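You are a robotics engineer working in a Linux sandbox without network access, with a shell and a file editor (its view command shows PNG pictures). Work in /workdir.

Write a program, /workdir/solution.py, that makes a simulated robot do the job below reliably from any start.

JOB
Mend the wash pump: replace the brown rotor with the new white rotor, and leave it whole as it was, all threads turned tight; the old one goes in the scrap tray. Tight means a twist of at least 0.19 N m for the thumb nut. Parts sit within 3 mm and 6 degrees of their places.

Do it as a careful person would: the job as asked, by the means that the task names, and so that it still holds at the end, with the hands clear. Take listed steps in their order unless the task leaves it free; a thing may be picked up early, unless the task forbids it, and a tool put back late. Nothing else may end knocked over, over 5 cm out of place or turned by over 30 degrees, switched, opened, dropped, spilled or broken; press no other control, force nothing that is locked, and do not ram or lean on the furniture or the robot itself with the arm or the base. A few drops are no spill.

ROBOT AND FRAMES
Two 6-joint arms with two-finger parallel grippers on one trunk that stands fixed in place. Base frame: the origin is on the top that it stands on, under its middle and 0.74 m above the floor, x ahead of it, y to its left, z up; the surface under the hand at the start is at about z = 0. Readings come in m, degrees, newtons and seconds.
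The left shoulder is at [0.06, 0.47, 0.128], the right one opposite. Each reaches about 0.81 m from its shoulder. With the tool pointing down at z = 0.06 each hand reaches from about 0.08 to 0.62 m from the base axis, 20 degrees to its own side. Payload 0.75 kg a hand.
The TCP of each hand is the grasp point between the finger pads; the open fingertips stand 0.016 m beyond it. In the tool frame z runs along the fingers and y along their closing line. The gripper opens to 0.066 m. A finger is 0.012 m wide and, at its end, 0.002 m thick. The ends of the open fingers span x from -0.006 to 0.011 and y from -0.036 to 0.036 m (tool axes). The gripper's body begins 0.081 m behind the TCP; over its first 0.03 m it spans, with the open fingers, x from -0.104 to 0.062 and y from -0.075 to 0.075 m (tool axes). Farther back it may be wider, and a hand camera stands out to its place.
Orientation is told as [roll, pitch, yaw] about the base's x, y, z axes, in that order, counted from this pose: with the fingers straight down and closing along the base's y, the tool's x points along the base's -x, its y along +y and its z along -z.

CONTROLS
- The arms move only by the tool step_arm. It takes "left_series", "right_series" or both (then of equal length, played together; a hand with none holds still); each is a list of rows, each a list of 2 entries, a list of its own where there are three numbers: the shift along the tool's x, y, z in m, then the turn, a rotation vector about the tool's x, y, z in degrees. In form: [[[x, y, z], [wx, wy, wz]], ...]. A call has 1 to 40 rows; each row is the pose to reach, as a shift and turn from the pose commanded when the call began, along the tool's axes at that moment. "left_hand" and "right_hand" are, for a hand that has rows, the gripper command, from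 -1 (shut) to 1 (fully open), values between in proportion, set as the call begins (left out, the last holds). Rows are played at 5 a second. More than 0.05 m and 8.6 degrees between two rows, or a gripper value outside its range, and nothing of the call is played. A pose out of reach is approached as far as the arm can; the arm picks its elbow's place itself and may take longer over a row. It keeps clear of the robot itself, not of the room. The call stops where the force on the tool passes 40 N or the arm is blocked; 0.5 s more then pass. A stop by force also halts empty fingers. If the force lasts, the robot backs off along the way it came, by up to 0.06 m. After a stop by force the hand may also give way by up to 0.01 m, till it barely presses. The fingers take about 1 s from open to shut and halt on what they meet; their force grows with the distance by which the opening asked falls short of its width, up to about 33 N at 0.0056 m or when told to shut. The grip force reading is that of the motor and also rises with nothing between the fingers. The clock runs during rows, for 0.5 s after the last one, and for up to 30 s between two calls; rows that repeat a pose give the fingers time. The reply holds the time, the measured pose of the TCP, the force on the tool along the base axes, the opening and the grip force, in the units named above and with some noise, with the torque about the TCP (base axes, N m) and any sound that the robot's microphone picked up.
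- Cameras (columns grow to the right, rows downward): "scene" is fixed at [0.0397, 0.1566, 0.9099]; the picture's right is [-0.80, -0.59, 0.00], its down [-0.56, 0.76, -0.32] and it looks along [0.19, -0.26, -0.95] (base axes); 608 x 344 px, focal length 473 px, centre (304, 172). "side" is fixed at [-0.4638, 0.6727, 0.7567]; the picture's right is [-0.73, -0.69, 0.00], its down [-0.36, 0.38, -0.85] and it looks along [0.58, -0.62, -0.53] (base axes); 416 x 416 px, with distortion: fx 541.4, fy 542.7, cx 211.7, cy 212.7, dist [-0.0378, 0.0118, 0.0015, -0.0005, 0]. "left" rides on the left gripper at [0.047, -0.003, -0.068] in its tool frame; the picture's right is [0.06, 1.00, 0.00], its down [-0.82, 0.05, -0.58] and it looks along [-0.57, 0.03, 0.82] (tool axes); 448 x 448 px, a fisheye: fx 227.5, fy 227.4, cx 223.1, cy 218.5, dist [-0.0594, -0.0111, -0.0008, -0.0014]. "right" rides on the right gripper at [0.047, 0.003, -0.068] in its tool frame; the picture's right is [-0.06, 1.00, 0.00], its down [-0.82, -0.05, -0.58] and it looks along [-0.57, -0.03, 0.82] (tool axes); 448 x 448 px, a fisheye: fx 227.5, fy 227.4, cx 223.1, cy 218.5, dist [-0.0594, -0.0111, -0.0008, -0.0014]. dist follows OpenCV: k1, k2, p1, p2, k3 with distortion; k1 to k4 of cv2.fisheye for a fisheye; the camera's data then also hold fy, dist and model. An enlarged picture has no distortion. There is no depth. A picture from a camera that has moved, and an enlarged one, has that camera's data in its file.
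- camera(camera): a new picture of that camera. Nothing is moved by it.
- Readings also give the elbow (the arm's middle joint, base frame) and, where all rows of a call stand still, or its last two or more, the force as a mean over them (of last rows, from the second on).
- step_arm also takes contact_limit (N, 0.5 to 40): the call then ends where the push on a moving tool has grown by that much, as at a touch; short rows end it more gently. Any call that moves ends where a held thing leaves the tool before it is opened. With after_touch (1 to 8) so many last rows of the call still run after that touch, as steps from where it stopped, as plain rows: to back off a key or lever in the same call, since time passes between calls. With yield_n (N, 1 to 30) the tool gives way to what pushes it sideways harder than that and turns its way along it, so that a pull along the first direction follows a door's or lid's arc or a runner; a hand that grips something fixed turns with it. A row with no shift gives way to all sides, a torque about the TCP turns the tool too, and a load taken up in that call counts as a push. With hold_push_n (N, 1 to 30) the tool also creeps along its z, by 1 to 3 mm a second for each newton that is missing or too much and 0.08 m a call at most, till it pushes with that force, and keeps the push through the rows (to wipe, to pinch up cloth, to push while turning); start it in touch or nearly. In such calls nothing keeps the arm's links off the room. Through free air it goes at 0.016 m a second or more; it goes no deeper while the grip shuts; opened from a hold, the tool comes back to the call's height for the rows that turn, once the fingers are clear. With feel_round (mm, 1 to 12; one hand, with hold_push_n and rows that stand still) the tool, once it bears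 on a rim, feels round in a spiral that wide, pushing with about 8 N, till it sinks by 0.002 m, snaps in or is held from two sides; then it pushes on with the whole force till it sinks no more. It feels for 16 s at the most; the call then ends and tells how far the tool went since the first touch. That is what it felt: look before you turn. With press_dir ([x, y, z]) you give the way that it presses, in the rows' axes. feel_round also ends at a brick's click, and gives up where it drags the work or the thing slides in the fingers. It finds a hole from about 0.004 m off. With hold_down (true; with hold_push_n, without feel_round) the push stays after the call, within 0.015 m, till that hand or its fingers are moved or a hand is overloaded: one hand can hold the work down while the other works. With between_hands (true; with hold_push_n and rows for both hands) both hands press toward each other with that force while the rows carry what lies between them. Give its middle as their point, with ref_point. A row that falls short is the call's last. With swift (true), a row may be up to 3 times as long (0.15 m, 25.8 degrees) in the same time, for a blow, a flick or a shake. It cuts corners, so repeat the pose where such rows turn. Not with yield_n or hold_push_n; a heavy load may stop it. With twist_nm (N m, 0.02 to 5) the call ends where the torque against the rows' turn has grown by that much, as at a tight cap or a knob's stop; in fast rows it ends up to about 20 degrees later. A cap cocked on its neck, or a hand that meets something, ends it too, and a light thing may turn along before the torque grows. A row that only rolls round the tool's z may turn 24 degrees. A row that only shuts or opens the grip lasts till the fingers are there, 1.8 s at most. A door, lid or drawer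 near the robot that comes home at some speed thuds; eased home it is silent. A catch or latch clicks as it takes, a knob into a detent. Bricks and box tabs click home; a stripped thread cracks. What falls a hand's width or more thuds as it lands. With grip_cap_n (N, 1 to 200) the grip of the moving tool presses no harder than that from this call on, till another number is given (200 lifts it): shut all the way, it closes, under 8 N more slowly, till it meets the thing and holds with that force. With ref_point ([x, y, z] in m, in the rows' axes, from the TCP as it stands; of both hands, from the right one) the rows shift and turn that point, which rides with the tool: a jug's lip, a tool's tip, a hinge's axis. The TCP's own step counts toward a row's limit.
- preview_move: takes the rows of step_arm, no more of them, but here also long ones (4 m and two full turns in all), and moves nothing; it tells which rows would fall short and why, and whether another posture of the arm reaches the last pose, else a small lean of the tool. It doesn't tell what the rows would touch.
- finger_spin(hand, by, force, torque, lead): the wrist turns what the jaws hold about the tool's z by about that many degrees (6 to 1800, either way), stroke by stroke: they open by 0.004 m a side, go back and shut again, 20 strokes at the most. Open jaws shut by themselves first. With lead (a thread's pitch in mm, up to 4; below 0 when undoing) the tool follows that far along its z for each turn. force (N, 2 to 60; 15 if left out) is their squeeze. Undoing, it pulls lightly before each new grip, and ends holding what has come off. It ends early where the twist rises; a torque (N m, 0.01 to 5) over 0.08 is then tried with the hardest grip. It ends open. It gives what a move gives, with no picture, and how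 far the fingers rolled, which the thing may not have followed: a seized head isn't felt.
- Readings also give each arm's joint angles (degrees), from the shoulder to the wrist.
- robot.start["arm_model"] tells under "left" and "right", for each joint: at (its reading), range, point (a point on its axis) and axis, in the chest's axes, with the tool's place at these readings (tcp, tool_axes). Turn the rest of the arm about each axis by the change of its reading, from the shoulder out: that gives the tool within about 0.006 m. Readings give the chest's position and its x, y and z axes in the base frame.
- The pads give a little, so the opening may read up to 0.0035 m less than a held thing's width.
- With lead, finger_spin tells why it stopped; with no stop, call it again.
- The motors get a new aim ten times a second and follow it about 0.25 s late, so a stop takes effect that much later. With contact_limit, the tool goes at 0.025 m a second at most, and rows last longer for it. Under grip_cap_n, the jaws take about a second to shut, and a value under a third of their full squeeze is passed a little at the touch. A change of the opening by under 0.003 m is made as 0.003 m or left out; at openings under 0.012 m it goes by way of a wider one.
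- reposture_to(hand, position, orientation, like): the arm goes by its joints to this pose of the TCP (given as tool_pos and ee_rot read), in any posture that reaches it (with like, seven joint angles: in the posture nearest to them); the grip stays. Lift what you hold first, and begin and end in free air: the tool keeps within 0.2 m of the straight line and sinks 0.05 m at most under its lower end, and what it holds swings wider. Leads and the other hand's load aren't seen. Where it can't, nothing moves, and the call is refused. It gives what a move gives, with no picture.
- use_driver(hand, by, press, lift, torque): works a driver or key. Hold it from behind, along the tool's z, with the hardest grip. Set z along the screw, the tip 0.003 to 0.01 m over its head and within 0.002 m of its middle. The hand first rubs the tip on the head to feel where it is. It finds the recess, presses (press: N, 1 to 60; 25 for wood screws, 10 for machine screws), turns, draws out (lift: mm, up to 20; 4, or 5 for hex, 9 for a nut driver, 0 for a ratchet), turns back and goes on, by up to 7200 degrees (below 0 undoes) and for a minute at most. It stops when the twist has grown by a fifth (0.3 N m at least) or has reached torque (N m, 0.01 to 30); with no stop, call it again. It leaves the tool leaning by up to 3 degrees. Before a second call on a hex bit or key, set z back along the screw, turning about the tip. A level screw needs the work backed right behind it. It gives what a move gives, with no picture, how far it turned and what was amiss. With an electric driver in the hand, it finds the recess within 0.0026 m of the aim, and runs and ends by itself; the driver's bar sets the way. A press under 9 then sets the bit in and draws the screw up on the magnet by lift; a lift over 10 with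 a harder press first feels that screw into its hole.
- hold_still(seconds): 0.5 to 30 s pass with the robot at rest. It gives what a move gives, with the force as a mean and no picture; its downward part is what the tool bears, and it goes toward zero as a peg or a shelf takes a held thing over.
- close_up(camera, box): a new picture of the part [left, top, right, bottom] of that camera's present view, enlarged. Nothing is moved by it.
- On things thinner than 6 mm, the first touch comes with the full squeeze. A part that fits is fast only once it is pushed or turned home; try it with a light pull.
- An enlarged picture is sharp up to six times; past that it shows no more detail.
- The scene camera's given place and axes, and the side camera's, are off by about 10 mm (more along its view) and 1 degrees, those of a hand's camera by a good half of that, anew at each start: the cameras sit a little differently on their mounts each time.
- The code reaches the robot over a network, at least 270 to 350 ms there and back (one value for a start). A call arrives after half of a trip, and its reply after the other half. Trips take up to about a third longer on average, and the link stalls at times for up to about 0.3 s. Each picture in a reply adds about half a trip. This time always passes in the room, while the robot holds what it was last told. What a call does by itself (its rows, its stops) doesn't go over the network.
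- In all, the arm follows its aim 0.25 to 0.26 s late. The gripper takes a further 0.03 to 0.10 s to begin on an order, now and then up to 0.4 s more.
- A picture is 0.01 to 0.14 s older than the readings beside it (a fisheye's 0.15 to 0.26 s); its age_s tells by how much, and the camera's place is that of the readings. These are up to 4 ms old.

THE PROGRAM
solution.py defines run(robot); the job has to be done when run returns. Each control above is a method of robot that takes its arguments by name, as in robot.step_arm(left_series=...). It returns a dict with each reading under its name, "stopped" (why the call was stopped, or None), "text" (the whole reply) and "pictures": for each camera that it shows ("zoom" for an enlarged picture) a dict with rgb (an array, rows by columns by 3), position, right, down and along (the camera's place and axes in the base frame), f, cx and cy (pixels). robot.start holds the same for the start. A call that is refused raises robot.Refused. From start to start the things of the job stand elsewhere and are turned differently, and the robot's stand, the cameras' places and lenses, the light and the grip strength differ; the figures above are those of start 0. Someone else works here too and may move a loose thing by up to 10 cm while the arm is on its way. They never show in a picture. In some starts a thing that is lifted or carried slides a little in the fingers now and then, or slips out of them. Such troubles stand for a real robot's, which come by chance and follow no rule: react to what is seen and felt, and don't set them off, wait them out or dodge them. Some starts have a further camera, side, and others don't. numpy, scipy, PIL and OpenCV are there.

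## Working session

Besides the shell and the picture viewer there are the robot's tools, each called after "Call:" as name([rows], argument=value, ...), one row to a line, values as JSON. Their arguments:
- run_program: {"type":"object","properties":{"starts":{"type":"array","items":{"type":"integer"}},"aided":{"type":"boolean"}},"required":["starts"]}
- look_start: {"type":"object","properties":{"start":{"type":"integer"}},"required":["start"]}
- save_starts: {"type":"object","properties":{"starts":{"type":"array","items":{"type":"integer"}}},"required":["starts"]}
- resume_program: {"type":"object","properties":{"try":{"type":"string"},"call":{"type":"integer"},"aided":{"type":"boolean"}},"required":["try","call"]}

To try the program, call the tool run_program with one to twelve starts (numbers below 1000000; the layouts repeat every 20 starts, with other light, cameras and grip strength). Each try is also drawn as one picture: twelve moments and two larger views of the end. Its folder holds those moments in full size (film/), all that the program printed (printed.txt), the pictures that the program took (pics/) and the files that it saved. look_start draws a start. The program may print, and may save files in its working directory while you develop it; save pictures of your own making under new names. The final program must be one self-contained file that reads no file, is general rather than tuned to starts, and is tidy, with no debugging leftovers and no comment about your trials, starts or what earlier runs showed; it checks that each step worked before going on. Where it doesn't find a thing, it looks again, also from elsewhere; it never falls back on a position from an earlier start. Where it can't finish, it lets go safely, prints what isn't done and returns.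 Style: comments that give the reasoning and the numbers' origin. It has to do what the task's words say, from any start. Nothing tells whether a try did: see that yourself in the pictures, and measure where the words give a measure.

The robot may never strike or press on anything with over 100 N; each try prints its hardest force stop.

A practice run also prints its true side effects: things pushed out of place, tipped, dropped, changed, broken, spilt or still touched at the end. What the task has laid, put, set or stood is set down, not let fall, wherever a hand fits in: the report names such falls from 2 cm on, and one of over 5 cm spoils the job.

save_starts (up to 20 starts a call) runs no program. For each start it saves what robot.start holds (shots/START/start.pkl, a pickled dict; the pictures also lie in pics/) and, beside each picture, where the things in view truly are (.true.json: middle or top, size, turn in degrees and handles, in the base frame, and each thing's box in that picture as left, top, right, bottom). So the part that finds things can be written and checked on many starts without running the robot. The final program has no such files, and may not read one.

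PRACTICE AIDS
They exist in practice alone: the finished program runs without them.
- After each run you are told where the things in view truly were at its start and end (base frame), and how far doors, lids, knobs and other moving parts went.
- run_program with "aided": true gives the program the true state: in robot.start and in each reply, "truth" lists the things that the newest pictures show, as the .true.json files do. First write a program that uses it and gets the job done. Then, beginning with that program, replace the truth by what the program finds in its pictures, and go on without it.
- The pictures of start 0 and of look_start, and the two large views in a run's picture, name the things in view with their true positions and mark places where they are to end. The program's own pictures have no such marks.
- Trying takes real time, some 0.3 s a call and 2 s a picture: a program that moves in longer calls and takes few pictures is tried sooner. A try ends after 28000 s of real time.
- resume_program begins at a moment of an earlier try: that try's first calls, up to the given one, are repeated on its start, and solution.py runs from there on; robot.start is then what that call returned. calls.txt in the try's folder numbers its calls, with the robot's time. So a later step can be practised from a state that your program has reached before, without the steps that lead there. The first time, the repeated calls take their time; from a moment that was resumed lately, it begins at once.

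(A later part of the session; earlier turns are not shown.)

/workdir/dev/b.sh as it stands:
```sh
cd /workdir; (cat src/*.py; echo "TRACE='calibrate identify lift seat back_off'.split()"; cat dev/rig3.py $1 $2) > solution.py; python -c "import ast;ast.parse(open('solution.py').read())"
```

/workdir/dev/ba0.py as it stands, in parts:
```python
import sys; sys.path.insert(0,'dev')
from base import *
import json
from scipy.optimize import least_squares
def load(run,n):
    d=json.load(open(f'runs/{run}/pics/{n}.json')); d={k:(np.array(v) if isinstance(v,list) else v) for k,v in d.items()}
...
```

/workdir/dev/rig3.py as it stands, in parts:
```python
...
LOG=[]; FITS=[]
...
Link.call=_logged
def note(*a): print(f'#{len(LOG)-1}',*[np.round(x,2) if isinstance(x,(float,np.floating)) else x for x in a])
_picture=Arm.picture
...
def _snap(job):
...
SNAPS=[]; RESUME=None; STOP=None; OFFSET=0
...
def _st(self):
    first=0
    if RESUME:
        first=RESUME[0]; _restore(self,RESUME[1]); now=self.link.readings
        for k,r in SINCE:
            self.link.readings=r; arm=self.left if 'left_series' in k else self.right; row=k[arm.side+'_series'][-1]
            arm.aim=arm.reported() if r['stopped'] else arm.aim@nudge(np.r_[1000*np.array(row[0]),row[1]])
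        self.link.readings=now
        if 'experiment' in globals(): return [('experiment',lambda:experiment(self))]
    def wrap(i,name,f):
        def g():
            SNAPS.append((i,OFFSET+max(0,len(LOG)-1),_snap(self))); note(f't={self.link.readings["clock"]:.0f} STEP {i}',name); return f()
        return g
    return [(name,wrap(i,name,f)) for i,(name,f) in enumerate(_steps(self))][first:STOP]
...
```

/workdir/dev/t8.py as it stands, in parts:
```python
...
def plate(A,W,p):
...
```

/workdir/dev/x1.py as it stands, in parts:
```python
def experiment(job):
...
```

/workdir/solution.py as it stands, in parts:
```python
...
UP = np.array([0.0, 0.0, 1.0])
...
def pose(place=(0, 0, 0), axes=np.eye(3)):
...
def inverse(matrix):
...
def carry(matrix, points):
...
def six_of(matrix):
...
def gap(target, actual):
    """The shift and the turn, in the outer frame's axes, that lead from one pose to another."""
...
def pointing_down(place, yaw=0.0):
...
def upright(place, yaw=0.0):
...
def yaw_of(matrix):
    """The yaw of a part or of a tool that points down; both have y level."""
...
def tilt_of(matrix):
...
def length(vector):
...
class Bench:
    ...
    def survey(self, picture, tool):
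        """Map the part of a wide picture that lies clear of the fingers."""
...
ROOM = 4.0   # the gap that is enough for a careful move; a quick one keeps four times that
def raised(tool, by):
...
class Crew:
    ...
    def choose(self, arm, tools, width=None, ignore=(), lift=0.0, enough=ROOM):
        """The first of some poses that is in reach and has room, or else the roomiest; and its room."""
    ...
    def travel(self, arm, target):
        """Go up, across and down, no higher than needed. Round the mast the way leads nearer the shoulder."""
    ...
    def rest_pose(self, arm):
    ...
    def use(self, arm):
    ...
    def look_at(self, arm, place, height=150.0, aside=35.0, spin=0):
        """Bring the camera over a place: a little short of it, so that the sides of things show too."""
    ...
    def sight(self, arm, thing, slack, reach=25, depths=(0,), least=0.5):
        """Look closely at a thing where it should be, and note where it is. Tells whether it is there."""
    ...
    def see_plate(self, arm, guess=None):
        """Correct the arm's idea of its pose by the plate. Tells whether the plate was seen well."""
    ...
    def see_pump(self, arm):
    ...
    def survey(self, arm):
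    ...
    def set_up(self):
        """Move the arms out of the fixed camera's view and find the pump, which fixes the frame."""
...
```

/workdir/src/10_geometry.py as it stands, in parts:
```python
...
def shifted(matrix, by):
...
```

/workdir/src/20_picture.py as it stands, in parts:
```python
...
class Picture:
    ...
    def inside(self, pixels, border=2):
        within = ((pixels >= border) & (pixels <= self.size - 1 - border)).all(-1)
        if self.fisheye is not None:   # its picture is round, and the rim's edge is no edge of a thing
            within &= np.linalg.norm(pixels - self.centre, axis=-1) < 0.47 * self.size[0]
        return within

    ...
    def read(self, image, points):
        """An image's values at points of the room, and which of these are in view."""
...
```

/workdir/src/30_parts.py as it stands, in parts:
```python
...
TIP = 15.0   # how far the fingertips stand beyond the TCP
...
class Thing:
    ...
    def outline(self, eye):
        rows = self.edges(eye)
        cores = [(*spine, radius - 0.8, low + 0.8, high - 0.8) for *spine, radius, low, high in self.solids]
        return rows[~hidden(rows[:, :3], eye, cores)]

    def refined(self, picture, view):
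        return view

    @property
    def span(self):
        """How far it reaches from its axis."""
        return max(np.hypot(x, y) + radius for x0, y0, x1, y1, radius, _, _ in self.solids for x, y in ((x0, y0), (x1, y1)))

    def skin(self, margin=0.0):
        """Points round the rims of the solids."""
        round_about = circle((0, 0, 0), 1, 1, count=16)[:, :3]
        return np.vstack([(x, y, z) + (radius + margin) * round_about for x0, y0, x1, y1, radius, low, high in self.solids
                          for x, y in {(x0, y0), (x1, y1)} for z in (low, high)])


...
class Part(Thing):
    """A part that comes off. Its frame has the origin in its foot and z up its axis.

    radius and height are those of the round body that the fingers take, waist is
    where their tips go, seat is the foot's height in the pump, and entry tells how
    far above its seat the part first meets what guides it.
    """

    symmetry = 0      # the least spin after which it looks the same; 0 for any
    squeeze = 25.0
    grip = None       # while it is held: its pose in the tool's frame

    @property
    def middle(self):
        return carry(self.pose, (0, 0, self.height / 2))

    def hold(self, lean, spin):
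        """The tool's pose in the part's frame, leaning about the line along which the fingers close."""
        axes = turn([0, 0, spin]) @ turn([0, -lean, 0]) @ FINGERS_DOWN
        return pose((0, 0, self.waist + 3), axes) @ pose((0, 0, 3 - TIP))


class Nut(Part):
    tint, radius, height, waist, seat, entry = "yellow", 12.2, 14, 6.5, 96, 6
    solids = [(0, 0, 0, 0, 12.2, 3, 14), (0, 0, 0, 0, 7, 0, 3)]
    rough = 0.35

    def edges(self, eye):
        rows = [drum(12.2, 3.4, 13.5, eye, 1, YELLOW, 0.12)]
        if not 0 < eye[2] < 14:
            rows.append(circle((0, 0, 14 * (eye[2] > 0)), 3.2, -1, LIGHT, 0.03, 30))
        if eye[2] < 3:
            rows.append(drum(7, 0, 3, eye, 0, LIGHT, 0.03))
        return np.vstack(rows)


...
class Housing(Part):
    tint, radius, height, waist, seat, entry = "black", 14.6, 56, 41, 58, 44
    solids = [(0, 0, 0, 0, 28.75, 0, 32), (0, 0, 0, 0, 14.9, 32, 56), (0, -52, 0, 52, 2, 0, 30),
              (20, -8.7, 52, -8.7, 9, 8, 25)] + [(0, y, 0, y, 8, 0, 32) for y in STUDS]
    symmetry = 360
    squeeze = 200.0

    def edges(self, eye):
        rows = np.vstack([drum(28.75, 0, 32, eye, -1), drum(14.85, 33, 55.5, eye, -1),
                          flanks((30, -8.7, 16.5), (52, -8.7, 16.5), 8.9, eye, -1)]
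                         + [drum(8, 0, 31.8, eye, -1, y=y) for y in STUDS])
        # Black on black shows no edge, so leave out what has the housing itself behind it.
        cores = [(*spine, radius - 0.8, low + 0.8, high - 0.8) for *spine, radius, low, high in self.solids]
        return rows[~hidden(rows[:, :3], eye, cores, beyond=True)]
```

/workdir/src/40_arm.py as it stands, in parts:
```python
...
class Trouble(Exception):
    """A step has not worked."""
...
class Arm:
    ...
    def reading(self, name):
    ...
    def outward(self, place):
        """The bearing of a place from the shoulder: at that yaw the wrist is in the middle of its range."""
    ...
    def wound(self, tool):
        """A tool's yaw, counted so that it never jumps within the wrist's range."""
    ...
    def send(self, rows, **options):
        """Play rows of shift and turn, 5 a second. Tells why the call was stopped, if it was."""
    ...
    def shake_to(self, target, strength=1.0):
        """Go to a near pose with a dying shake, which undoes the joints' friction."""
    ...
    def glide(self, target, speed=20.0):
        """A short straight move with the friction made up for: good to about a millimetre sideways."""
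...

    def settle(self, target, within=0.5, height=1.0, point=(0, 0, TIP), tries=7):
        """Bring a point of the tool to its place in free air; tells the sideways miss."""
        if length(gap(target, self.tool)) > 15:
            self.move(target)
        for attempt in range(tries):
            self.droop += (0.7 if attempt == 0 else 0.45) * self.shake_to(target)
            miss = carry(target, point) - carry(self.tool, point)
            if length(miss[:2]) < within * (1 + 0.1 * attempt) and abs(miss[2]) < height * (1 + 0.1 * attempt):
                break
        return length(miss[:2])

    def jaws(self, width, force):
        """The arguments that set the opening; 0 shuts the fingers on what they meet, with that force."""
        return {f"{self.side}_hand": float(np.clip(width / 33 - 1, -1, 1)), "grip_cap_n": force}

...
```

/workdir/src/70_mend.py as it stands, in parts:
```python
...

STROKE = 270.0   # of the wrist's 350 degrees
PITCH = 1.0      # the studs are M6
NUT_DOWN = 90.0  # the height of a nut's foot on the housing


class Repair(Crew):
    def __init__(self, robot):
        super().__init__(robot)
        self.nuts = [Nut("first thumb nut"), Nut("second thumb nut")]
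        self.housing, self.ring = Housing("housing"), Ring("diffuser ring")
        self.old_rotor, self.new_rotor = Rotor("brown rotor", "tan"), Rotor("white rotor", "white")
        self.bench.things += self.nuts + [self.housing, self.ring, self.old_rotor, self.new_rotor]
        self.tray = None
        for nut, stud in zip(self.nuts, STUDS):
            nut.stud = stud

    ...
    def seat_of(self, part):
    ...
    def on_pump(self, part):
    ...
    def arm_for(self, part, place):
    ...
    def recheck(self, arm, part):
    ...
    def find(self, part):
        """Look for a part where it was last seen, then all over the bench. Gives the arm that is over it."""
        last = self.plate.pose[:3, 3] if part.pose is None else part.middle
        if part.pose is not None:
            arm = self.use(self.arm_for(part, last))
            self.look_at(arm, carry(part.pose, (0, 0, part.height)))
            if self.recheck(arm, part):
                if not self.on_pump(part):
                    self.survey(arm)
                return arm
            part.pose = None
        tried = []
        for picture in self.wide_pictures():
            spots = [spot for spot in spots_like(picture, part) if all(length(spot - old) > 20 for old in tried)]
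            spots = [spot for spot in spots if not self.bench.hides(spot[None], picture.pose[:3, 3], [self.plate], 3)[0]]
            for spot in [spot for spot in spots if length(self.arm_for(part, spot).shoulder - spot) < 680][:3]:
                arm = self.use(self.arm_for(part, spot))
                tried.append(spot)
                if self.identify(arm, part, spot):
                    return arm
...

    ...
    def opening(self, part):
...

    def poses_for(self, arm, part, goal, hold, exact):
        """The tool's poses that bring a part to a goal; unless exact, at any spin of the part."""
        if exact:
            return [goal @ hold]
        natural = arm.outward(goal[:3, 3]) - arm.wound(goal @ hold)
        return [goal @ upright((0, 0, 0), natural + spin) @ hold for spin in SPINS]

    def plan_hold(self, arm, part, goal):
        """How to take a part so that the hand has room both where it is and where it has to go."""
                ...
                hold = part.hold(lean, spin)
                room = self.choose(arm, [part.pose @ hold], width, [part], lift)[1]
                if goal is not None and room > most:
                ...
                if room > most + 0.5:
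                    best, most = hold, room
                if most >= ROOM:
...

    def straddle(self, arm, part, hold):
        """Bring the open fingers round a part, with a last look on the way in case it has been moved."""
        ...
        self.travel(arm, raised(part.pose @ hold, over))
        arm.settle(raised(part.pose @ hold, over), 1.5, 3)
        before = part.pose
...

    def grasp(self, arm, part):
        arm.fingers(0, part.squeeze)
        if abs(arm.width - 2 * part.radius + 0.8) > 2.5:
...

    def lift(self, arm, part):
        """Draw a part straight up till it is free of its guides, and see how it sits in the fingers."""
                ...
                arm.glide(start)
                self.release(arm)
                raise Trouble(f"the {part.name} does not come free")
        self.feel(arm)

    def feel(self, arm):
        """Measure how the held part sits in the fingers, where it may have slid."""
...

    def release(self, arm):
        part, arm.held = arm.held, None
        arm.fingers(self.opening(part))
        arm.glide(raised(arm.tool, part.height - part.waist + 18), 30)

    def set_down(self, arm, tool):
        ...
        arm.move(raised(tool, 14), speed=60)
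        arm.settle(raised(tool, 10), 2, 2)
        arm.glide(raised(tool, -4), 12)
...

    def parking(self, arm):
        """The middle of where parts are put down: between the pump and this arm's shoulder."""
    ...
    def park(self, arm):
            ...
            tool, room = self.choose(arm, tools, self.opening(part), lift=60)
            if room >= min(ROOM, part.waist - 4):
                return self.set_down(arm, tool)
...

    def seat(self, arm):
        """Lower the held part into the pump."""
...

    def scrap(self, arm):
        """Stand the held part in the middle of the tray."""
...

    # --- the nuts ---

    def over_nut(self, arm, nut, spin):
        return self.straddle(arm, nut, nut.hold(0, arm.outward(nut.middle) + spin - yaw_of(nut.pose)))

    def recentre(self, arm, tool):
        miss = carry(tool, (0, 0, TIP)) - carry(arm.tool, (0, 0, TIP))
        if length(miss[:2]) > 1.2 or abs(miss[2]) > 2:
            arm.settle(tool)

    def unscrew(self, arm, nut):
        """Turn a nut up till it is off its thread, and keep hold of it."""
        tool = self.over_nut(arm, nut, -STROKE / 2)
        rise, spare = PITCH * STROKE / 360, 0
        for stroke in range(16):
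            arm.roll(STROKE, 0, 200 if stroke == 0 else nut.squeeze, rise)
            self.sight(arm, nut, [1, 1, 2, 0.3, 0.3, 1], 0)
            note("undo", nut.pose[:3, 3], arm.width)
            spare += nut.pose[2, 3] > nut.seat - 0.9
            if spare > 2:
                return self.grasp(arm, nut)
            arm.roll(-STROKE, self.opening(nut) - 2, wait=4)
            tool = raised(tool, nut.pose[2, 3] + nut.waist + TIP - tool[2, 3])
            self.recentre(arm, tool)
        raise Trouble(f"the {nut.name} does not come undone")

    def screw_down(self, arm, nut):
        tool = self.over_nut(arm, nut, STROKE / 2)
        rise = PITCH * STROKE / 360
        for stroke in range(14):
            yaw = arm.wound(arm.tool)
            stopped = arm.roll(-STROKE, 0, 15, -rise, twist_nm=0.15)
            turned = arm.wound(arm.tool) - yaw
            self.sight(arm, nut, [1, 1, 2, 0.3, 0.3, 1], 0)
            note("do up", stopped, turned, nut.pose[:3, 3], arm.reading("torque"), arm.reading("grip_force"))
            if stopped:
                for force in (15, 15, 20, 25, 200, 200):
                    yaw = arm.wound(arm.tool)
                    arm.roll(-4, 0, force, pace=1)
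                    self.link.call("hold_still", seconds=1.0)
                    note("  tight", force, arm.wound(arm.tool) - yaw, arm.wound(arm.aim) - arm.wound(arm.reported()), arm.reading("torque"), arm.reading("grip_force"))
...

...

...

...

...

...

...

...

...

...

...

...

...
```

```bash
cd /workdir && sed -i 's/< 0.47 \* self.size\[0\]/< self.size[0] \/ 2 - border/' src/20_picture.py && python - <<'E'
def sub(f,a,b,n=1):
    s=open(f).read(); assert s.count(a)>=1,(f,a); open(f,'w').write(s.replace(a,b) if n==0 else s.replace(a,b,n))
def between(f,a,b,new):
    s=open(f).read(); i=s.index(a); j=s.index(b,i) if b else len(s); open(f,'w').write(s[:i]+new+s[j:])
P='/workdir/src/40_arm.py'
between(P,"    def jaws(self",None,'''    def jaws(self, width):
        """The argument that sets the opening; 0 shuts the fingers on what they meet, with about 33 N."""
        return {f"{self.side}_hand": float(np.clip(width / 33 - 1, -1, 1))}

    def fingers(self, width):
        if width == 0 or abs(width - self.width) > 3:
            self.send(np.zeros((6, 6)), **self.jaws(width))

    def roll(self, by, pace, width=None, rise=0.0, **options):
        """Turn the wrist alone, counterclockwise from above, by pace degrees a row; first set the fingers if asked."""
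        shares = np.linspace(0, 1, int(np.ceil(abs(by) / pace)) + 1)[1:]
        if width is not None:
            shares, options = np.r_[np.zeros(4), shares], {**options, **self.jaws(width)}
        return self.send([share * np.array([0, 0, -rise, 0, 0, -by]) for share in shares], **options)
''')
sub(P,"def settle(self, target, within=0.5, height=1.0,","def settle(self, target, within=0.8, height=2.0,")
P='/workdir/src/30_parts.py'
sub(P,"    squeeze = 25.0\n","")
sub(P,"    squeeze = 200.0\n","")
sub(P,'"yellow", 12.2, 14, 6.5, 96, 6','"yellow", 12.2, 14, 5.5, 96, 6')
P='/workdir/src/70_mend.py'
sub(P,'''STROKE = 270.0   # of the wrist's 350 degrees
PITCH = 1.0      # the studs are M6
NUT_DOWN = 90.0  # the height of a nut's foot on the housing
''','''STROKE = 300.0    # of the wrist's 340 degrees
PITCH = 1.0       # the studs are M6
NUT_DOWN = 90.0   # the height of a nut's foot on the housing
NUT_WAIST = 3.0   # on a stud the fingertips go this near a nut's foot: the pads are wider farther up
PAD_MIDDLE = 3.0  # how far the middle of the pads lies from the wrist's axis, along the tool's x
TIGHT = 0.3       # N m: the 0.19 asked for, and three times the noise of the reading
''')
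sub(P,"        self.tray = None\n","        self.tray = None\n        self.drag = []   # the wrist's torque readings after turning freely: its own friction\n")
sub(P,"arm.fingers(0, part.squeeze)","arm.fingers(0)")
sub(P,"arm.settle(raised(part.pose @ hold, over), 1.5, 3)","arm.settle(raised(part.pose @ hold, over), 2.5, 4)")
sub(P,"arm.settle(raised(tool, 10), 2, 2)","arm.settle(raised(tool, 10), 3, 2.5)")
sub(P,"if room >= min(ROOM, part.waist - 4):","if tool is not None and room >= min(ROOM, carry(tool, (0, 0, TIP))[2] - 2):")
between(P,"    def seat(self, arm):","    def scrap(self",'''    def seat(self, arm, wound=0.0):
        """Lower the held part into the pump, with the wrist wound as asked where the part's spin is free."""
        part = arm.held
        options = self.poses_for(arm, part, self.seat_of(part), inverse(part.grip), part.symmetry, wound)
        tool, room = self.choose(arm, options, self.opening(part), lift=part.entry + 35)
        if room < -ROOM:
            raise Trouble(f"the {part.name} cannot be put in as it is held")
        spin = yaw_of(inverse(self.seat_of(part)) @ tool @ part.grip)
        self.travel(arm, raised(tool, part.entry + 32))
        for attempt in range(6):
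            arm.settle(raised(tool, part.entry + 32), 3, 4)
            if not self.feel(arm):
                raise Trouble(f"the {part.name} sits badly in the fingers")
            self.see_pump(arm)
            goal = self.seat_of(part) @ upright((0, 0, 0), spin)
            tool = goal @ inverse(part.grip)
            arm.glide(raised(tool, part.entry + 5))
            arm.settle(raised(tool, part.entry + 3), 0.35, 1.5, part.grip[:3, 3])
            for height, allowed in ((part.entry - 8.5, 4.0), (-2.5, 4.5))[:1 if part.entry < 10 else 2]:
                arm.glide(raised(tool, height), 10)
                arm.shake_to(raised(tool, height))
                self.feel(arm)
                note("down", part.name, gap(part.pose, goal))
                if part.pose[2, 3] > goal[2, 3] + height + allowed:
                    break
            else:
                return
            arm.glide(raised(tool, part.entry + 32))
        raise Trouble(f"the {part.name} does not go in")

''')
sub(P,"def poses_for(self, arm, part, goal, hold, exact):","def poses_for(self, arm, part, goal, hold, exact, wound=0.0):")
sub(P,"natural = arm.outward(goal[:3, 3]) - arm.wound(goal @ hold)","natural = arm.outward(goal[:3, 3]) + wound - arm.wound(goal @ hold)")
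between(P,"    # --- the nuts ---",None,'''    # --- the nuts ---

    def at_nut(self, arm, nut, yaw):
        return pointing_down(nut.pose[:3, 3] + (NUT_WAIST + TIP) * UP, yaw)

    def straddle_nut(self, arm, nut, way):
        """Bring the open fingers round a nut on its stud, ready for a stroke: way is 1 to undo, -1 to do up."""
        tool = self.at_nut(arm, nut, arm.outward(nut.middle) - way * STROKE / 2)
        self.straddle(arm, nut, inverse(nut.pose) @ tool)

    def stroke(self, arm, nut, way, pace, **options):
        """Turn the nut as far as the wrist goes and look how high it is. Tells whether a twist ended the stroke."""
        by = arm.outward(nut.middle) + way * STROKE / 2 - arm.wound(arm.tool)
        by = way * np.clip(way * by, pace, 36 * pace)
        stopped = arm.roll(by, pace, 0, PITCH * by / 360, **options)
        if abs(arm.width - 2 * nut.radius + 0.8) > 2.5 or not self.sight(arm, nut, [1, 1, 2, 0.3, 0.3, 1], 0):
            raise Trouble(f"the fingers have lost the {nut.name}")
        if way < 0 and not stopped:
            self.drag.append(arm.reading("torque")[2])
        note("stroke", way, pace, bool(stopped), nut.pose[2, 3], carry(inverse(arm.tool), nut.middle), arm.reading("torque")[2])
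        return stopped

    def swing_back(self, arm, nut, way):
        """Let go and turn back for the next stroke; the joints' friction lets the hand creep, so centre it anew."""
        arm.held = None
        yaw = arm.outward(nut.middle) - way * STROKE / 2
        arm.roll(yaw - arm.wound(arm.tool), 23, self.opening(nut))
        miss = gap(self.at_nut(arm, nut, yaw), arm.tool)
        if length(miss[:2]) > 1.5 or abs(miss[2]) > 2.5:
            arm.settle(self.at_nut(arm, nut, yaw), 1.0, 2.2)

    def unscrew(self, arm, nut):
        """Turn a nut up till it is off its thread, with a stroke to spare, and keep hold of it."""
        self.straddle_nut(arm, nut, 1)
        spare = 0
        for _ in range(14):
            self.stroke(arm, nut, 1, 10 if nut.pose[2, 3] < NUT_DOWN + 0.8 else 23)
            spare += nut.pose[2, 3] > nut.seat - 0.8
            if spare > 2:
                return self.grasp(arm, nut)
            self.swing_back(arm, nut, 1)
        raise Trouble(f"the {nut.name} does not come undone")

    def tighten(self, arm, nut):
        """The last few degrees. Tells whether the twist, less the wrist's friction, has reached TIGHT.

        A nut that stands fast rolls out of the fingers unless it lies in the middle of the pads.
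        """
        arm.fingers(self.opening(nut))
        yaw = max(arm.wound(arm.tool), arm.outward(nut.middle) - STROKE / 2 + 90)
        arm.settle(self.at_nut(arm, nut, yaw) @ pose((-PAD_MIDDLE, 0, 0)))
        arm.fingers(0)
        if arm.roll(-45, 3, twist_nm=0.7 * TIGHT):
            for _ in range(8):
                arm.roll(-3, 1.5)   # the twist grows by 0.012 N m a degree
                nut.twist = arm.reading("torque")[2] - np.median(self.drag or [0.1])
                note("twist", nut.twist, arm.wound(arm.tool) - yaw, arm.width, carry(inverse(arm.tool), nut.middle))
                if nut.twist >= TIGHT:
                    return True
        return False

    def screw_down(self, arm, nut):
        """Turn a nut down its stud, slowly near the end, where a late stop would tear the fingers off it."""
        for _ in range(18):
            low = nut.pose[2, 3] < NUT_DOWN + 1.8
            if self.stroke(arm, nut, -1, *((8,) if low else (23,)), twist_nm=0.07 if low else 0.15) and low:
                arm.held = None
                if self.tighten(arm, nut):
                    return self.release(arm, nut)
            self.swing_back(arm, nut, -1)
        raise Trouble(f"the {nut.name} does not come tight")

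    # --- the steps ---

    def back_off(self, arm):
        """After trouble: forget a part that is gone, and get the hand up into free air."""
        if arm.held and arm.width < 2 * arm.held.radius - 8:
            arm.held.pose, arm.held = None, None
        if not arm.held:
            arm.fingers(min(66, max(arm.width + 11, 36)))
        if arm.tool[2, 3] < 170:
            arm.glide(raised(arm.tool, 40), 30)

    def persist(self, attempt):
        """Repeat an attempt till it tells that its aim is seen to be reached."""
        for _ in range(8):
            try:
                if attempt():
                    return
            except Trouble as trouble:
                print(f"{trouble}; trying again")
                self.back_off(self.working)
        raise Trouble("eight attempts have failed")

    def take(self, arm, part, goal=None):
        if isinstance(part, Nut) and self.on_pump(part):
            self.unscrew(arm, part)
        else:
            self.straddle(arm, part, self.plan_hold(arm, part, goal))
            self.grasp(arm, part)
        self.lift(arm, part)

    def move_part(self, part, done, put, goal=None):
        """One attempt to bring a part somewhere. Tells whether it was there already."""
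        if not self.working.held:
            arm = self.find(part)
            if done(part):
                return True
            self.take(arm, part, goal)
        put(self.working)
        return False

    def take_off(self, part):
        return self.move_part(part, lambda part: not self.on_pump(part), self.park)

    def throw_away(self, part):
        return self.move_part(part, lambda part: self.tray is not None and length((part.middle - self.tray)[:2]) < 45, self.scrap)

    def seated(self, part):
        off = six_of(inverse(self.seat_of(part)) @ part.pose)
        note("check", part.name, off)
        return length(off[:2]) < 2 and off[2] < 2.5 and tilt_of(part.pose) < 3

    def put_in(self, part):
        def put(arm):
            self.seat(arm)
            self.release(arm, part)

        return self.move_part(part, self.seated, put, self.seat_of(part))

    def screw_on(self, nut):
        arm = self.working
        if not arm.held:
            arm = self.find(nut)
            if self.seated(nut):
                self.straddle_nut(arm, nut, -1)
            else:
                self.take(arm, nut, self.seat_of(nut))
        if arm.held:
            self.seat(arm, STROKE / 2)
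        self.screw_down(arm, nut)
        return True

    def check_tight(self, nut):
        """The second nut draws the housing down further, which can slacken the first."""
        arm = self.find(nut)
        self.straddle(arm, nut, inverse(nut.pose) @ self.at_nut(arm, nut, arm.outward(nut.middle)) @ pose((-PAD_MIDDLE, 0, 0)))
        tight = self.tighten(arm, nut)
        self.release(arm, nut)
        return tight

    def prepare(self):
        """Find the pump, the new rotor and bare bench for the parts before anything is undone."""
        self.set_up()
        for part in (self.housing, self.ring, self.old_rotor):
            part.pose = self.seat_of(part)
        for nut in self.nuts:
            nut.pose = raised(self.seat_of(nut), NUT_DOWN - nut.seat)
        self.find(self.new_rotor)
        arm = self.use(self.left)
        self.look_at(arm, self.parking(arm), 330, 0)
        self.see_plate(arm)
        self.survey(arm)
        return True

    def leave(self):
        self.travel(self.working, self.rest_pose(self.working))
        return True

    def steps(self):
        """The job in the leaflet's order: what is to be done, and an attempt at it."""
        return ([("find the pump and the white rotor", self.prepare)]
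                + [(f"take off the {part.name}", partial(self.take_off, part)) for part in self.nuts + [self.housing, self.ring]]
                + [("put the brown rotor in the scrap tray", partial(self.throw_away, self.old_rotor))]
                + [(f"put in the {part.name}", partial(self.put_in, part)) for part in (self.new_rotor, self.ring, self.housing)]
                + [(f"screw on the {nut.name}", partial(self.screw_on, nut)) for nut in self.nuts]
                + [(f"check that the {nut.name} is tight", partial(self.check_tight, nut)) for nut in self.nuts[:1]]
                + [("take the hands away", self.leave)])


def run(robot):
    repair = Repair(robot)
    for _, attempt in repair.steps():
        repair.persist(attempt)
''')
sub(P,'''    def release(self, arm):
        part, arm.held = arm.held, None
''','''    def release(self, arm, part):
        arm.held = None
''')
sub(P,"                self.release(arm)\n                raise","                self.release(arm, part)\n                raise")
sub(P,"        self.release(arm)\n\n    def parking","        self.release(arm, part)\n\n    def parking")
sub(P,"self.stroke(arm, nut, -1, *((8,) if low else (23,)), twist_nm","self.stroke(arm, nut, -1, 8 if low else 23, twist_nm")
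sub(P,"        last = self.plate.pose[:3, 3] if part.pose is None else part.middle\n        if part.pose is not None:\n            arm = self.use(self.arm_for(part, last))","        if part.pose is not None:\n            arm = self.use(self.arm_for(part, part.middle))")
E
sed -i 's/def g():\n            SNAPS/XX/' dev/rig3.py; python - <<'E'
f='/workdir/dev/rig3.py'; s=open(f).read()
s=s.replace('''            SNAPS.append((i,OFFSET+max(0,len(LOG)-1),_snap(self))); note(f't={self.link.readings["clock"]:.0f} STEP {i}',name); return f()''','''            if not SNAPS or SNAPS[-1][0]!=i: SNAPS.append((i,OFFSET+max(0,len(LOG)-1),_snap(self))); note(f't={self.link.readings["clock"]:.0f} STEP {i}',name)
            return f()''')
s=s.replace("lambda:experiment(self))]","lambda:experiment(self) or True)]")
s=s.replace("def note(*a): print(","import sys\nNOTES=open('notes.txt','w')\n_print=print\ndef print(*a,**k): _print(*a,file=NOTES,flush=True); _print(*a) if not str(a[0]).startswith('#') else None\ndef note(*a): print(")
open(f,'w').write(s)
E
sh dev/b.sh; python -m pyflakes solution.py 2>/dev/null | head; sed -n 1,60p src/70_mend.py >/dev/null
```

```text
(no output)
```

```bash
cd /workdir && cat > dev/ed.py <<'E'
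def sub(f,a,b,n=1):
    f='/workdir/'+f; s=open(f).read(); assert s.count(a)>=1,(f,a); open(f,'w').write(s.replace(a,b) if n==0 else s.replace(a,b,n))
def between(f,a,b,new):
    f='/workdir/'+f; s=open(f).read(); i=s.index(a); j=s.index(b,i) if b else len(s); open(f,'w').write(s[:i]+new+s[j:])
E
python - <<'E'
exec(open('/workdir/dev/ed.py').read())
P='src/70_mend.py'
sub(P,"np.clip(way * by, pace, 36 * pace)","np.clip(way * by, 1, 36 * pace)")
between(P,"    def straddle(self","    def grasp(self",'''    def straddle(self, arm, part, tool):
        """Bring the open fingers round a part, with a last look on the way in case it has been moved."""
        over = raised(tool, part.height - part.waist + 16)
        arm.fingers(self.opening(part))
        self.travel(arm, over)
        arm.settle(over, 2.5, 4)
        before = part.middle
        if not self.recheck(arm, part):
            raise Trouble(f"the {part.name} is no longer where it was")
        tool = shifted(tool, part.middle - before)
        arm.glide(tool)
        arm.settle(tool)

''')
sub(P,"room = self.choose(arm, [part.pose @ hold], width, [part], lift)[1]","room = self.choose(arm, [part.level @ hold], width, [part], lift)[1]")
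sub(P,"best, most = hold, room","best, most = part.level @ hold, room")
sub(P,'''        tool = self.at_nut(arm, nut, arm.outward(nut.middle) - way * STROKE / 2)
        self.straddle(arm, nut, inverse(nut.pose) @ tool)''','''        self.straddle(arm, nut, self.at_nut(arm, nut, arm.outward(nut.middle) - way * STROKE / 2))''')
sub(P,"inverse(nut.pose) @ self.at_nut(","self.at_nut(")
sub(P,"def at_nut(self, arm, nut, yaw):","def at_nut(self, nut, yaw):"); sub(P,"self.at_nut(arm, nut,","self.at_nut(nut,",0)
between(P,"    def persist(self","    def take(self",'''    def persist(self, attempt):
        """Repeat an attempt till it tells that its aim is reached, or till one trouble keeps coming back."""
        troubles = []
        for _ in range(12):
            try:
                if attempt():
                    return
            except Trouble as trouble:
                troubles.append(str(trouble))
                if troubles.count(str(trouble)) > 2:
                    raise
                print(f"{trouble}; trying again")
                if self.working:
                    self.back_off(self.working)
        raise Trouble("twelve attempts have failed")

''')
between(P,"    def prepare(self","    def leave(self",'''    def prepare(self):
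        self.set_up()
        for part in (self.housing, self.ring, self.old_rotor):
            part.pose = self.seat_of(part)
        for nut in self.nuts:
            nut.pose = raised(self.seat_of(nut), NUT_DOWN - nut.seat)
        return True

    def find_room(self):
        arm = self.use(self.left)
        self.look_at(arm, self.parking(arm), 330, 0)
        self.see_plate(arm)
        return self.survey(arm)

''')
sub(P,'''[("find the pump and the white rotor", self.prepare)]''','''[("find the pump", self.prepare), ("find the white rotor", partial(self.find, self.new_rotor)),
                 ("find bare bench for the parts", self.find_room)]''')
sub(P,'''    for _, attempt in repair.steps():
        repair.persist(attempt)
''','''    steps = repair.steps()
    try:
        while steps:
            repair.persist(steps[0][1])
            steps.pop(0)
    except (Trouble, robot.Refused) as trouble:
        print(f"Stopped, since {trouble}. Not done: {', '.join(name for name, _ in steps)}.")
    else:
        print("The pump is mended; twist on the nuts: " + " and ".join(f"{nut.twist:.2f} N m" for nut in repair.nuts))
''')
sub('src/30_parts.py','''    def hold(self, lean''','''    @property
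    def level(self):
        """Its pose without the degree or so of tilt that a fit leaves."""
        return upright(self.middle - self.height / 2 * UP, yaw_of(self.pose))

    def hold(self, lean''')
E
sh dev/b.sh
```

```text
(no output)
```

Call:
run_program(starts=[0,2,3,5,7,9,10,12,14,16,18,19], aided=true)

```text
start 0: the program ran to its end; ended at 1548 s after 523 calls; force stops 0; side effects: none; picture: runs/016_start0/film.png
truly, at the start (base frame, m): pump motor middle [0.156, 0.03, 0.055], turned -90.0 degrees; white rotor middle [0.29, 0.13, 0.023], turned -134.0 degrees; diffuser ring middle [0.17, 0.03, 0.071], turned -90.0 degrees; pump housing middle [0.186, 0.03, 0.086], turned -90.0 degrees; thumb nut middle [0.17, 0.082, 0.097], turned -90.0 degrees; thumb nut middle [0.17, -0.022, 0.097], turned -90.0 degrees; brown rotor middle [0.17, 0.03, 0.055], turned -90.0 degrees; scrap top [0.274, -0.156, 0.004], turned -77.0 degrees; leaflet middle [0.496, -0.004, 0.133], turned -81.0 degrees; scrap tray middle [0.274, -0.156, 0.015], turned -77.0 degrees
truly, at the end (base frame, m): pump motor middle [0.156, 0.03, 0.055], turned -91.0 degrees; white rotor middle [0.171, 0.03, 0.055], turned -140.0 degrees; diffuser ring middle [0.17, 0.03, 0.071], turned -91.0 degrees; pump housing middle [0.186, 0.029, 0.086], turned -91.0 degrees; thumb nut middle [0.171, 0.082, 0.097], turned 172.0 degrees; thumb nut middle [0.169, -0.022, 0.097], turned -121.0 degrees; brown rotor middle [0.268, -0.155, 0.027], turned -111.0 degrees; scrap top [0.274, -0.156, 0.004], turned -77.0 degrees; scrap tray middle [0.274, -0.156, 0.015], turned -77.0 degrees
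The pump is mended; twist on the nuts: 0.32 N m and 0.35 N m
real 2350 cpu 50

start 2: the program ran to its end; ended at 1595 s after 530 calls; force stops 0; side effects: none; picture: runs/016_start2/film.png
truly, at the start (base frame, m): pump motor middle [0.156, 0.08, 0.055], turned -90.0 degrees; white rotor middle [0.076, 0.204, 0.023], turned -120.0 degrees; diffuser ring middle [0.17, 0.08, 0.071], turned -90.0 degrees; pump housing middle [0.186, 0.08, 0.086], turned -90.0 degrees; thumb nut middle [0.17, 0.132, 0.097], turned -90.0 degrees; thumb nut middle [0.17, 0.028, 0.097], turned -90.0 degrees; brown rotor middle [0.17, 0.08, 0.055], turned -90.0 degrees; scrap top [0.23, -0.181, 0.004], turned -82.0 degrees; leaflet middle [0.456, -0.013, 0.133], turned -83.0 degrees; scrap tray middle [0.23, -0.181, 0.015], turned -82.0 degrees
truly, at the end (base frame, m): pump motor middle [0.156, 0.08, 0.055], turned -91.0 degrees; white rotor middle [0.17, 0.081, 0.055], turned -110.0 degrees; pump housing middle [0.186, 0.08, 0.086], turned -91.0 degrees; thumb nut middle [0.171, 0.132, 0.097], turned 147.0 degrees; thumb nut middle [0.169, 0.028, 0.097], turned 122.0 degrees; brown rotor middle [0.231, -0.176, 0.027], turned -108.0 degrees; scrap top [0.23, -0.181, 0.004], turned -82.0 degrees; scrap tray middle [0.23, -0.181, 0.015], turned -82.0 degrees
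The pump is mended; twist on the nuts: 0.38 N m and 0.33 N m
real 2393 cpu 57

start 3: the program ran to its end; ended at 1559 s after 545 calls; force stops 0; side effects: none; picture: runs/016_start3/film.png
truly, at the start (base frame, m): pump motor middle [0.206, 0.08, 0.055], turned -90.0 degrees; white rotor middle [0.095, 0.059, 0.023], turned 41.0 degrees; pump housing middle [0.236, 0.08, 0.086], turned -90.0 degrees; thumb nut middle [0.22, 0.132, 0.097], turned -90.0 degrees; thumb nut middle [0.22, 0.028, 0.097], turned -90.0 degrees; scrap top [0.355, -0.044, 0.004], turned -111.0 degrees; scrap tray middle [0.355, -0.044, 0.015], turned -111.0 degrees; leaflet middle [0.569, 0.14, 0.133], turned -93.0 degrees
truly, at the end (base frame, m): pump motor middle [0.206, 0.08, 0.055], turned -91.0 degrees; white rotor middle [0.221, 0.08, 0.055], turned 30.0 degrees; pump housing middle [0.236, 0.079, 0.086], turned -91.0 degrees; thumb nut middle [0.221, 0.132, 0.097], turned 20.0 degrees; thumb nut middle [0.219, 0.028, 0.097], turned 92.0 degrees; brown rotor middle [0.352, -0.04, 0.027], turned -109.0 degrees; scrap top [0.355, -0.044, 0.004], turned -111.0 degrees; leaflet middle [0.569, 0.14, 0.133], turned -93.0 degrees
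The pump is mended; twist on the nuts: 0.32 N m and 0.31 N m
real 2462 cpu 53

start 5: the program ran to its end; ended at 1470 s after 546 calls; force stops 0; side effects: wj thumb0 on the floor; picture: runs/016_start5/film.png
truly, at the start (base frame, m): pump motor middle [0.256, 0.08, 0.055], turned -90.0 degrees; white rotor middle [0.209, -0.045, 0.023], turned -46.0 degrees; diffuser ring middle [0.27, 0.08, 0.071], turned -90.0 degrees; pump housing middle [0.286, 0.08, 0.086], turned -90.0 degrees; thumb nut middle [0.27, 0.132, 0.097], turned -90.0 degrees; thumb nut middle [0.27, 0.028, 0.097], turned -90.0 degrees; scrap top [0.31, -0.131, 0.004], turned -95.0 degrees; scrap tray middle [0.31, -0.131, 0.015], turned -95.0 degrees; leaflet middle [0.559, -0.042, 0.133], turned -100.0 degrees
truly, at the end (base frame, m): pump motor middle [0.255, 0.08, 0.055], turned -90.0 degrees; white rotor middle [0.27, 0.081, 0.055], turned -47.0 degrees; pump housing middle [0.286, 0.08, 0.086], turned -90.0 degrees; thumb nut middle [-3.279, 2.071, -0.727], turned -28.0 degrees; thumb nut middle [0.201, 0.287, 0.007], turned 7.0 degrees; brown rotor middle [0.31, -0.131, 0.027], turned -106.0 degrees; scrap top [0.31, -0.131, 0.004], turned -95.0 degrees; scrap tray middle [0.31, -0.131, 0.015], turned -95.0 degrees; leaflet middle [0.559, -0.042, 0.133], turned -100.0 degrees
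the left arm was stopped: stopped in row 8 (left hand): the held thing left the tool; the commanded pose is now the measured one; trying again
the fingers have lost the first thumb nut; trying again
the first thumb nut is nowhere to be seen; trying again
the first thumb nut is nowhere to be seen; trying again
Stopped, since the first thumb nut is nowhere to be seen. Not done: screw on the first thumb nut, screw on the second thumb nut, check that the first thumb nut is tight, take the hands away.
real 2184 cpu 80

start 7: the program ran to its end; ended at 1035 s after 370 calls; force stops 3, the hardest at 54 N; side effects: none; picture: runs/016_start7/film.png
truly, at the start (base frame, m): pump motor middle [0.256, 0.03, 0.055], turned -90.0 degrees; white rotor middle [0.069, -0.113, 0.023], turned 151.0 degrees; diffuser ring middle [0.27, 0.03, 0.071], turned -90.0 degrees; pump housing middle [0.286, 0.03, 0.086], turned -90.0 degrees; thumb nut middle [0.27, 0.082, 0.097], turned -90.0 degrees; thumb nut middle [0.27, -0.022, 0.097], turned -90.0 degrees; brown rotor middle [0.27, 0.03, 0.055], turned -90.0 degrees; scrap top [0.429, -0.148, 0.004], turned -96.0 degrees; scrap tray middle [0.429, -0.148, 0.015], turned -96.0 degrees; leaflet middle [0.642, 0.013, 0.133], turned -83.0 degrees
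truly, at the end (base frame, m): pump motor middle [0.255, 0.025, 0.059], turned -90.0 degrees; white rotor middle [0.069, -0.113, 0.023], turned 151.0 degrees; diffuser ring middle [0.27, 0.022, 0.075], turned -90.0 degrees; pump housing middle [0.285, 0.02, 0.09], turned -90.0 degrees; thumb nut middle [0.249, 0.201, 0.007], turned 12.0 degrees; thumb nut middle [0.217, 0.25, 0.007], turned -46.0 degrees; brown rotor middle [0.269, 0.025, 0.059], turned -92.0 degrees; scrap top [0.429, -0.148, 0.004], turned -96.0 degrees; scrap tray middle [0.429, -0.148, 0.015], turned -96.0 degrees
the left arm was stopped: stopped in row 11 (left hand): the held thing left the tool; the commanded pose is now the measured one; trying again
the left arm was stopped: stopped in row 5 (left hand): the force on the tool passed its limit at 52 N (the readings are from after the stop); the commanded pose is now the measured one; trying again
the left arm was stopped: stopped in row 5 (left hand): the force on the tool passed its limit at 54 N (the readings are from after the stop); the commanded pose is now the measured one; trying again
the left arm was stopped: stopped in row 5 (left hand): the force on the tool passed its limit at 46 N (the readings are from after the stop); the commanded pose is now the measured one; trying again
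the diffuser ring is nowhere to be seen; trying again
the diffuser ring is nowhere to be seen; trying again
Stopped, since the diffuser ring is nowhere to be seen. Not done: take off the diffuser ring, put the brown rotor in the scrap tray, put in the white rotor, put in the diffuser ring, put in the housing, screw on the first thumb nut, screw on the second thumb nut, check that the first thumb nut is tight, take the hands away.
real 1701 cpu 147

start 9: the program ran to its end; ended at 1600 s after 535 calls; force stops 0; side effects: none; picture: runs/016_start9/film.png
truly, at the start (base frame, m): pump motor middle [0.155, -0.02, 0.055], turned -90.0 degrees; white rotor middle [0.274, -0.123, 0.023], turned -96.0 degrees; diffuser ring middle [0.17, -0.02, 0.071], turned -90.0 degrees; pump housing middle [0.186, -0.02, 0.086], turned -90.0 degrees; thumb nut middle [0.17, 0.032, 0.097], turned -90.0 degrees; thumb nut middle [0.17, -0.072, 0.097], turned -90.0 degrees; brown rotor middle [0.17, -0.02, 0.055], turned -90.0 degrees; scrap top [0.235, -0.247, 0.004], turned -86.0 degrees; leaflet middle [0.457, -0.06, 0.133], turned -77.0 degrees; scrap tray middle [0.235, -0.247, 0.015], turned -86.0 degrees
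truly, at the end (base frame, m): pump motor middle [0.155, -0.02, 0.055], turned -91.0 degrees; white rotor middle [0.17, -0.019, 0.055], turned -96.0 degrees; pump housing middle [0.186, -0.021, 0.086], turned -91.0 degrees; thumb nut middle [0.171, 0.032, 0.097], turned 146.0 degrees; thumb nut middle [0.169, -0.072, 0.097], turned -151.0 degrees; brown rotor middle [0.234, -0.235, 0.027], turned -113.0 degrees; scrap top [0.235, -0.247, 0.004], turned -86.0 degrees; scrap tray middle [0.235, -0.247, 0.015], turned -86.0 degrees
The pump is mended; twist on the nuts: 0.30 N m and 0.32 N m
real 2395 cpu 55

start 10: the program ran to its end; ended at 1616 s after 540 calls; force stops 0; side effects: none; picture: runs/016_start10/film.png
truly, at the start (base frame, m): pump motor middle [0.256, 0.03, 0.055], turned -90.0 degrees; white rotor middle [0.069, -0.068, 0.023], turned -33.0 degrees; diffuser ring middle [0.27, 0.03, 0.071], turned -90.0 degrees; pump housing middle [0.286, 0.03, 0.086], turned -90.0 degrees; thumb nut middle [0.27, 0.082, 0.097], turned -90.0 degrees; thumb nut middle [0.27, -0.022, 0.097], turned -90.0 degrees; brown rotor middle [0.27, 0.03, 0.055], turned -90.0 degrees; scrap top [0.358, -0.138, 0.004], turned 13.0 degrees; scrap tray middle [0.358, -0.138, 0.015], turned 13.0 degrees; leaflet middle [0.588, 0.079, 0.133], turned -98.0 degrees
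truly, at the end (base frame, m): pump motor middle [0.256, 0.03, 0.055], turned -91.0 degrees; white rotor middle [0.27, 0.03, 0.055], turned -85.0 degrees; diffuser ring middle [0.27, 0.03, 0.071], turned -91.0 degrees; pump housing middle [0.286, 0.029, 0.086], turned -91.0 degrees; thumb nut middle [0.271, 0.082, 0.097], turned -170.0 degrees; thumb nut middle [0.269, -0.022, 0.097], turned -103.0 degrees; brown rotor middle [0.352, -0.137, 0.027], turned -109.0 degrees; scrap top [0.358, -0.138, 0.004], turned 13.0 degrees; scrap tray middle [0.358, -0.138, 0.015], turned 13.0 degrees
The pump is mended; twist on the nuts: 0.34 N m and 0.33 N m
real 2451 cpu 59

start 12: the program ran to its end; ended at 797 s after 288 calls; force stops 0; side effects: none; picture: runs/016_start12/film.png
truly, at the start (base frame, m): pump motor middle [0.206, 0.03, 0.055], turned -90.0 degrees; white rotor middle [0.305, -0.065, 0.023], turned 40.0 degrees; diffuser ring middle [0.22, 0.03, 0.071], turned -90.0 degrees; pump housing middle [0.236, 0.03, 0.086], turned -90.0 degrees; thumb nut middle [0.22, 0.082, 0.097], turned -90.0 degrees; thumb nut middle [0.22, -0.022, 0.097], turned -90.0 degrees; brown rotor middle [0.22, 0.03, 0.055], turned -90.0 degrees; scrap top [0.27, -0.21, 0.004], turned -97.0 degrees; leaflet middle [0.477, 0.014, 0.133], turned -90.0 degrees; scrap tray middle [0.27, -0.21, 0.015], turned -97.0 degrees
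truly, at the end (base frame, m): pump motor middle [0.205, 0.03, 0.055], turned -90.0 degrees; white rotor middle [0.305, -0.065, 0.023], turned 40.0 degrees; diffuser ring middle [0.219, 0.03, 0.071], turned -90.0 degrees; pump housing middle [0.235, 0.03, 0.086], turned -90.0 degrees; thumb nut middle [0.215, 0.196, 0.007], turned 6.0 degrees; thumb nut middle [0.219, -0.022, 0.103], turned 17.0 degrees; brown rotor middle [0.219, 0.031, 0.055], turned -90.0 degrees; scrap top [0.27, -0.21, 0.004], turned -97.0 degrees; scrap tray middle [0.27, -0.21, 0.015], turned -97.0 degrees; leaflet middle [0.477, 0.014, 0.133], turned -90.0 degrees
the left arm was stopped: stopped in row 5 (left hand): the held thing left the tool; the commanded pose is now the measured one; trying again
the second thumb nut is nowhere to be seen; trying again
the second thumb nut is nowhere to be seen; trying again
Stopped, since the second thumb nut is nowhere to be seen. Not done: take off the second thumb nut, take off the housing, take off the diffuser ring, put the brown rotor in the scrap tray, put in the white rotor, put in the diffuser ring, put in the housing, screw on the first thumb nut, screw on the second thumb nut, check that the first thumb nut is tight, take the hands away.
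real 1433 cpu 57

start 14: the program ran to its end; ended at 1503 s after 520 calls; force stops 0; side effects: none; picture: runs/016_start14/film.png
truly, at the start (base frame, m): pump motor middle [0.256, 0.13, 0.055], turned -90.0 degrees; white rotor middle [0.102, -0.04, 0.023], turned -34.0 degrees; diffuser ring middle [0.27, 0.13, 0.071], turned -90.0 degrees; pump housing middle [0.286, 0.13, 0.086], turned -90.0 degrees; thumb nut middle [0.27, 0.182, 0.097], turned -90.0 degrees; thumb nut middle [0.27, 0.078, 0.097], turned -90.0 degrees; brown rotor middle [0.27, 0.13, 0.055], turned -90.0 degrees; scrap top [0.364, -0.123, 0.004], turned -101.0 degrees; scrap tray middle [0.364, -0.123, 0.015], turned -101.0 degrees; leaflet middle [0.608, 0.014, 0.133], turned -80.0 degrees
truly, at the end (base frame, m): pump motor middle [0.256, 0.13, 0.055], turned -91.0 degrees; white rotor middle [0.271, 0.131, 0.055], turned -32.0 degrees; pump housing middle [0.287, 0.129, 0.086], turned -91.0 degrees; thumb nut middle [0.271, 0.182, 0.097], turned 81.0 degrees; thumb nut middle [0.269, 0.078, 0.097], turned -168.0 degrees; brown rotor middle [0.363, -0.132, 0.027], turned -112.0 degrees; scrap top [0.364, -0.123, 0.004], turned -101.0 degrees; scrap tray middle [0.364, -0.123, 0.015], turned -101.0 degrees
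The pump is mended; twist on the nuts: 0.33 N m and 0.30 N m
real 2273 cpu 59

start 16: the program ran to its end; ended at 481 s after 181 calls; force stops 0; side effects: wj housing is still touched; picture: runs/016_start16/film.png
truly, at the start (base frame, m): pump motor middle [0.156, 0.03, 0.055], turned -90.0 degrees; white rotor middle [-0.073, -0.117, 0.023], turned -5.0 degrees; diffuser ring middle [0.17, 0.03, 0.071], turned -90.0 degrees; pump housing middle [0.186, 0.03, 0.086], turned -90.0 degrees; thumb nut middle [0.17, 0.082, 0.097], turned -90.0 degrees; thumb nut middle [0.17, -0.022, 0.097], turned -90.0 degrees; brown rotor middle [0.17, 0.03, 0.055], turned -90.0 degrees; scrap top [0.262, -0.177, 0.004], turned -109.0 degrees; leaflet middle [0.52, 0.047, 0.133], turned -99.0 degrees; scrap tray middle [0.262, -0.177, 0.015], turned -109.0 degrees
truly, at the end (base frame, m): pump motor middle [0.155, 0.03, 0.055], turned -90.0 degrees; white rotor middle [-0.073, -0.117, 0.023], turned -5.0 degrees; diffuser ring middle [0.17, 0.03, 0.071], turned -90.0 degrees; pump housing middle [0.185, 0.032, 0.149], turned -89.0 degrees; thumb nut middle [0.184, 0.196, 0.007], turned 76.0 degrees; thumb nut middle [0.151, 0.244, 0.007], turned -57.0 degrees; scrap top [0.262, -0.177, 0.004], turned -109.0 degrees; scrap tray middle [0.262, -0.177, 0.015], turned -109.0 degrees; leaflet middle [0.52, 0.047, 0.133], turned -99.0 degrees
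there is no free place for the housing; trying again
there is no free place for the housing; trying again
Stopped, since there is no free place for the housing. Not done: take off the housing, take off the diffuser ring, put the brown rotor in the scrap tray, put in the white rotor, put in the diffuser ring, put in the housing, screw on the first thumb nut, screw on the second thumb nut, check that the first thumb nut is tight, take the hands away.
real 1075 cpu 31

start 18: the program ran to its end; ended at 1782 s after 581 calls; force stops 0; side effects: none; picture: runs/016_start18/film.png
truly, at the start (base frame, m): pump motor middle [0.156, 0.13, 0.055], turned -90.0 degrees; white rotor middle [0.198, 0.021, 0.023], turned 103.0 degrees; pump housing middle [0.186, 0.13, 0.086], turned -90.0 degrees; thumb nut middle [0.17, 0.182, 0.097], turned -90.0 degrees; thumb nut middle [0.17, 0.078, 0.097], turned -90.0 degrees; scrap top [0.214, -0.132, 0.004], turned -108.0 degrees; scrap tray middle [0.214, -0.132, 0.015], turned -108.0 degrees
truly, at the end (base frame, m): pump motor middle [0.156, 0.13, 0.055], turned -91.0 degrees; white rotor middle [0.17, 0.129, 0.055], turned 116.0 degrees; pump housing middle [0.186, 0.129, 0.086], turned -91.0 degrees; thumb nut middle [0.171, 0.182, 0.097], turned 174.0 degrees; thumb nut middle [0.169, 0.078, 0.097], turned 142.0 degrees; brown rotor middle [0.216, -0.131, 0.027], turned -104.0 degrees; scrap top [0.214, -0.132, 0.004], turned -108.0 degrees; scrap tray middle [0.214, -0.132, 0.015], turned -108.0 degrees
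The pump is mended; twist on the nuts: 0.45 N m and 0.37 N m
real 2534 cpu 51

start 19: the program ran to its end; ended at 1498 s after 524 calls; force stops 0; side effects: none; picture: runs/016_start19/film.png
truly, at the start (base frame, m): pump motor middle [0.256, 0.08, 0.055], turned -90.0 degrees; white rotor middle [0.099, -0.131, 0.023], turned 88.0 degrees; diffuser ring middle [0.27, 0.08, 0.071], turned -90.0 degrees; pump housing middle [0.286, 0.08, 0.086], turned -90.0 degrees; thumb nut middle [0.27, 0.132, 0.097], turned -90.0 degrees; thumb nut middle [0.27, 0.028, 0.097], turned -90.0 degrees; brown rotor middle [0.27, 0.08, 0.055], turned -90.0 degrees; scrap top [0.326, -0.088, 0.004], turned 81.0 degrees; scrap tray middle [0.326, -0.088, 0.015], turned 81.0 degrees; leaflet middle [0.545, -0.003, 0.133], turned -82.0 degrees
truly, at the end (base frame, m): pump motor middle [0.256, 0.08, 0.055], turned -91.0 degrees; white rotor middle [0.269, 0.079, 0.055], turned 73.0 degrees; diffuser ring middle [0.271, 0.08, 0.071], turned -91.0 degrees; pump housing middle [0.286, 0.079, 0.086], turned -91.0 degrees; thumb nut middle [0.271, 0.132, 0.097], turned 151.0 degrees; thumb nut middle [0.269, 0.028, 0.097], turned 170.0 degrees; brown rotor middle [0.316, -0.08, 0.027], turned -103.0 degrees; scrap top [0.326, -0.088, 0.004], turned 81.0 degrees
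The pump is mended; twist on the nuts: 0.34 N m and 0.35 N m
real 2271 cpu 56
```

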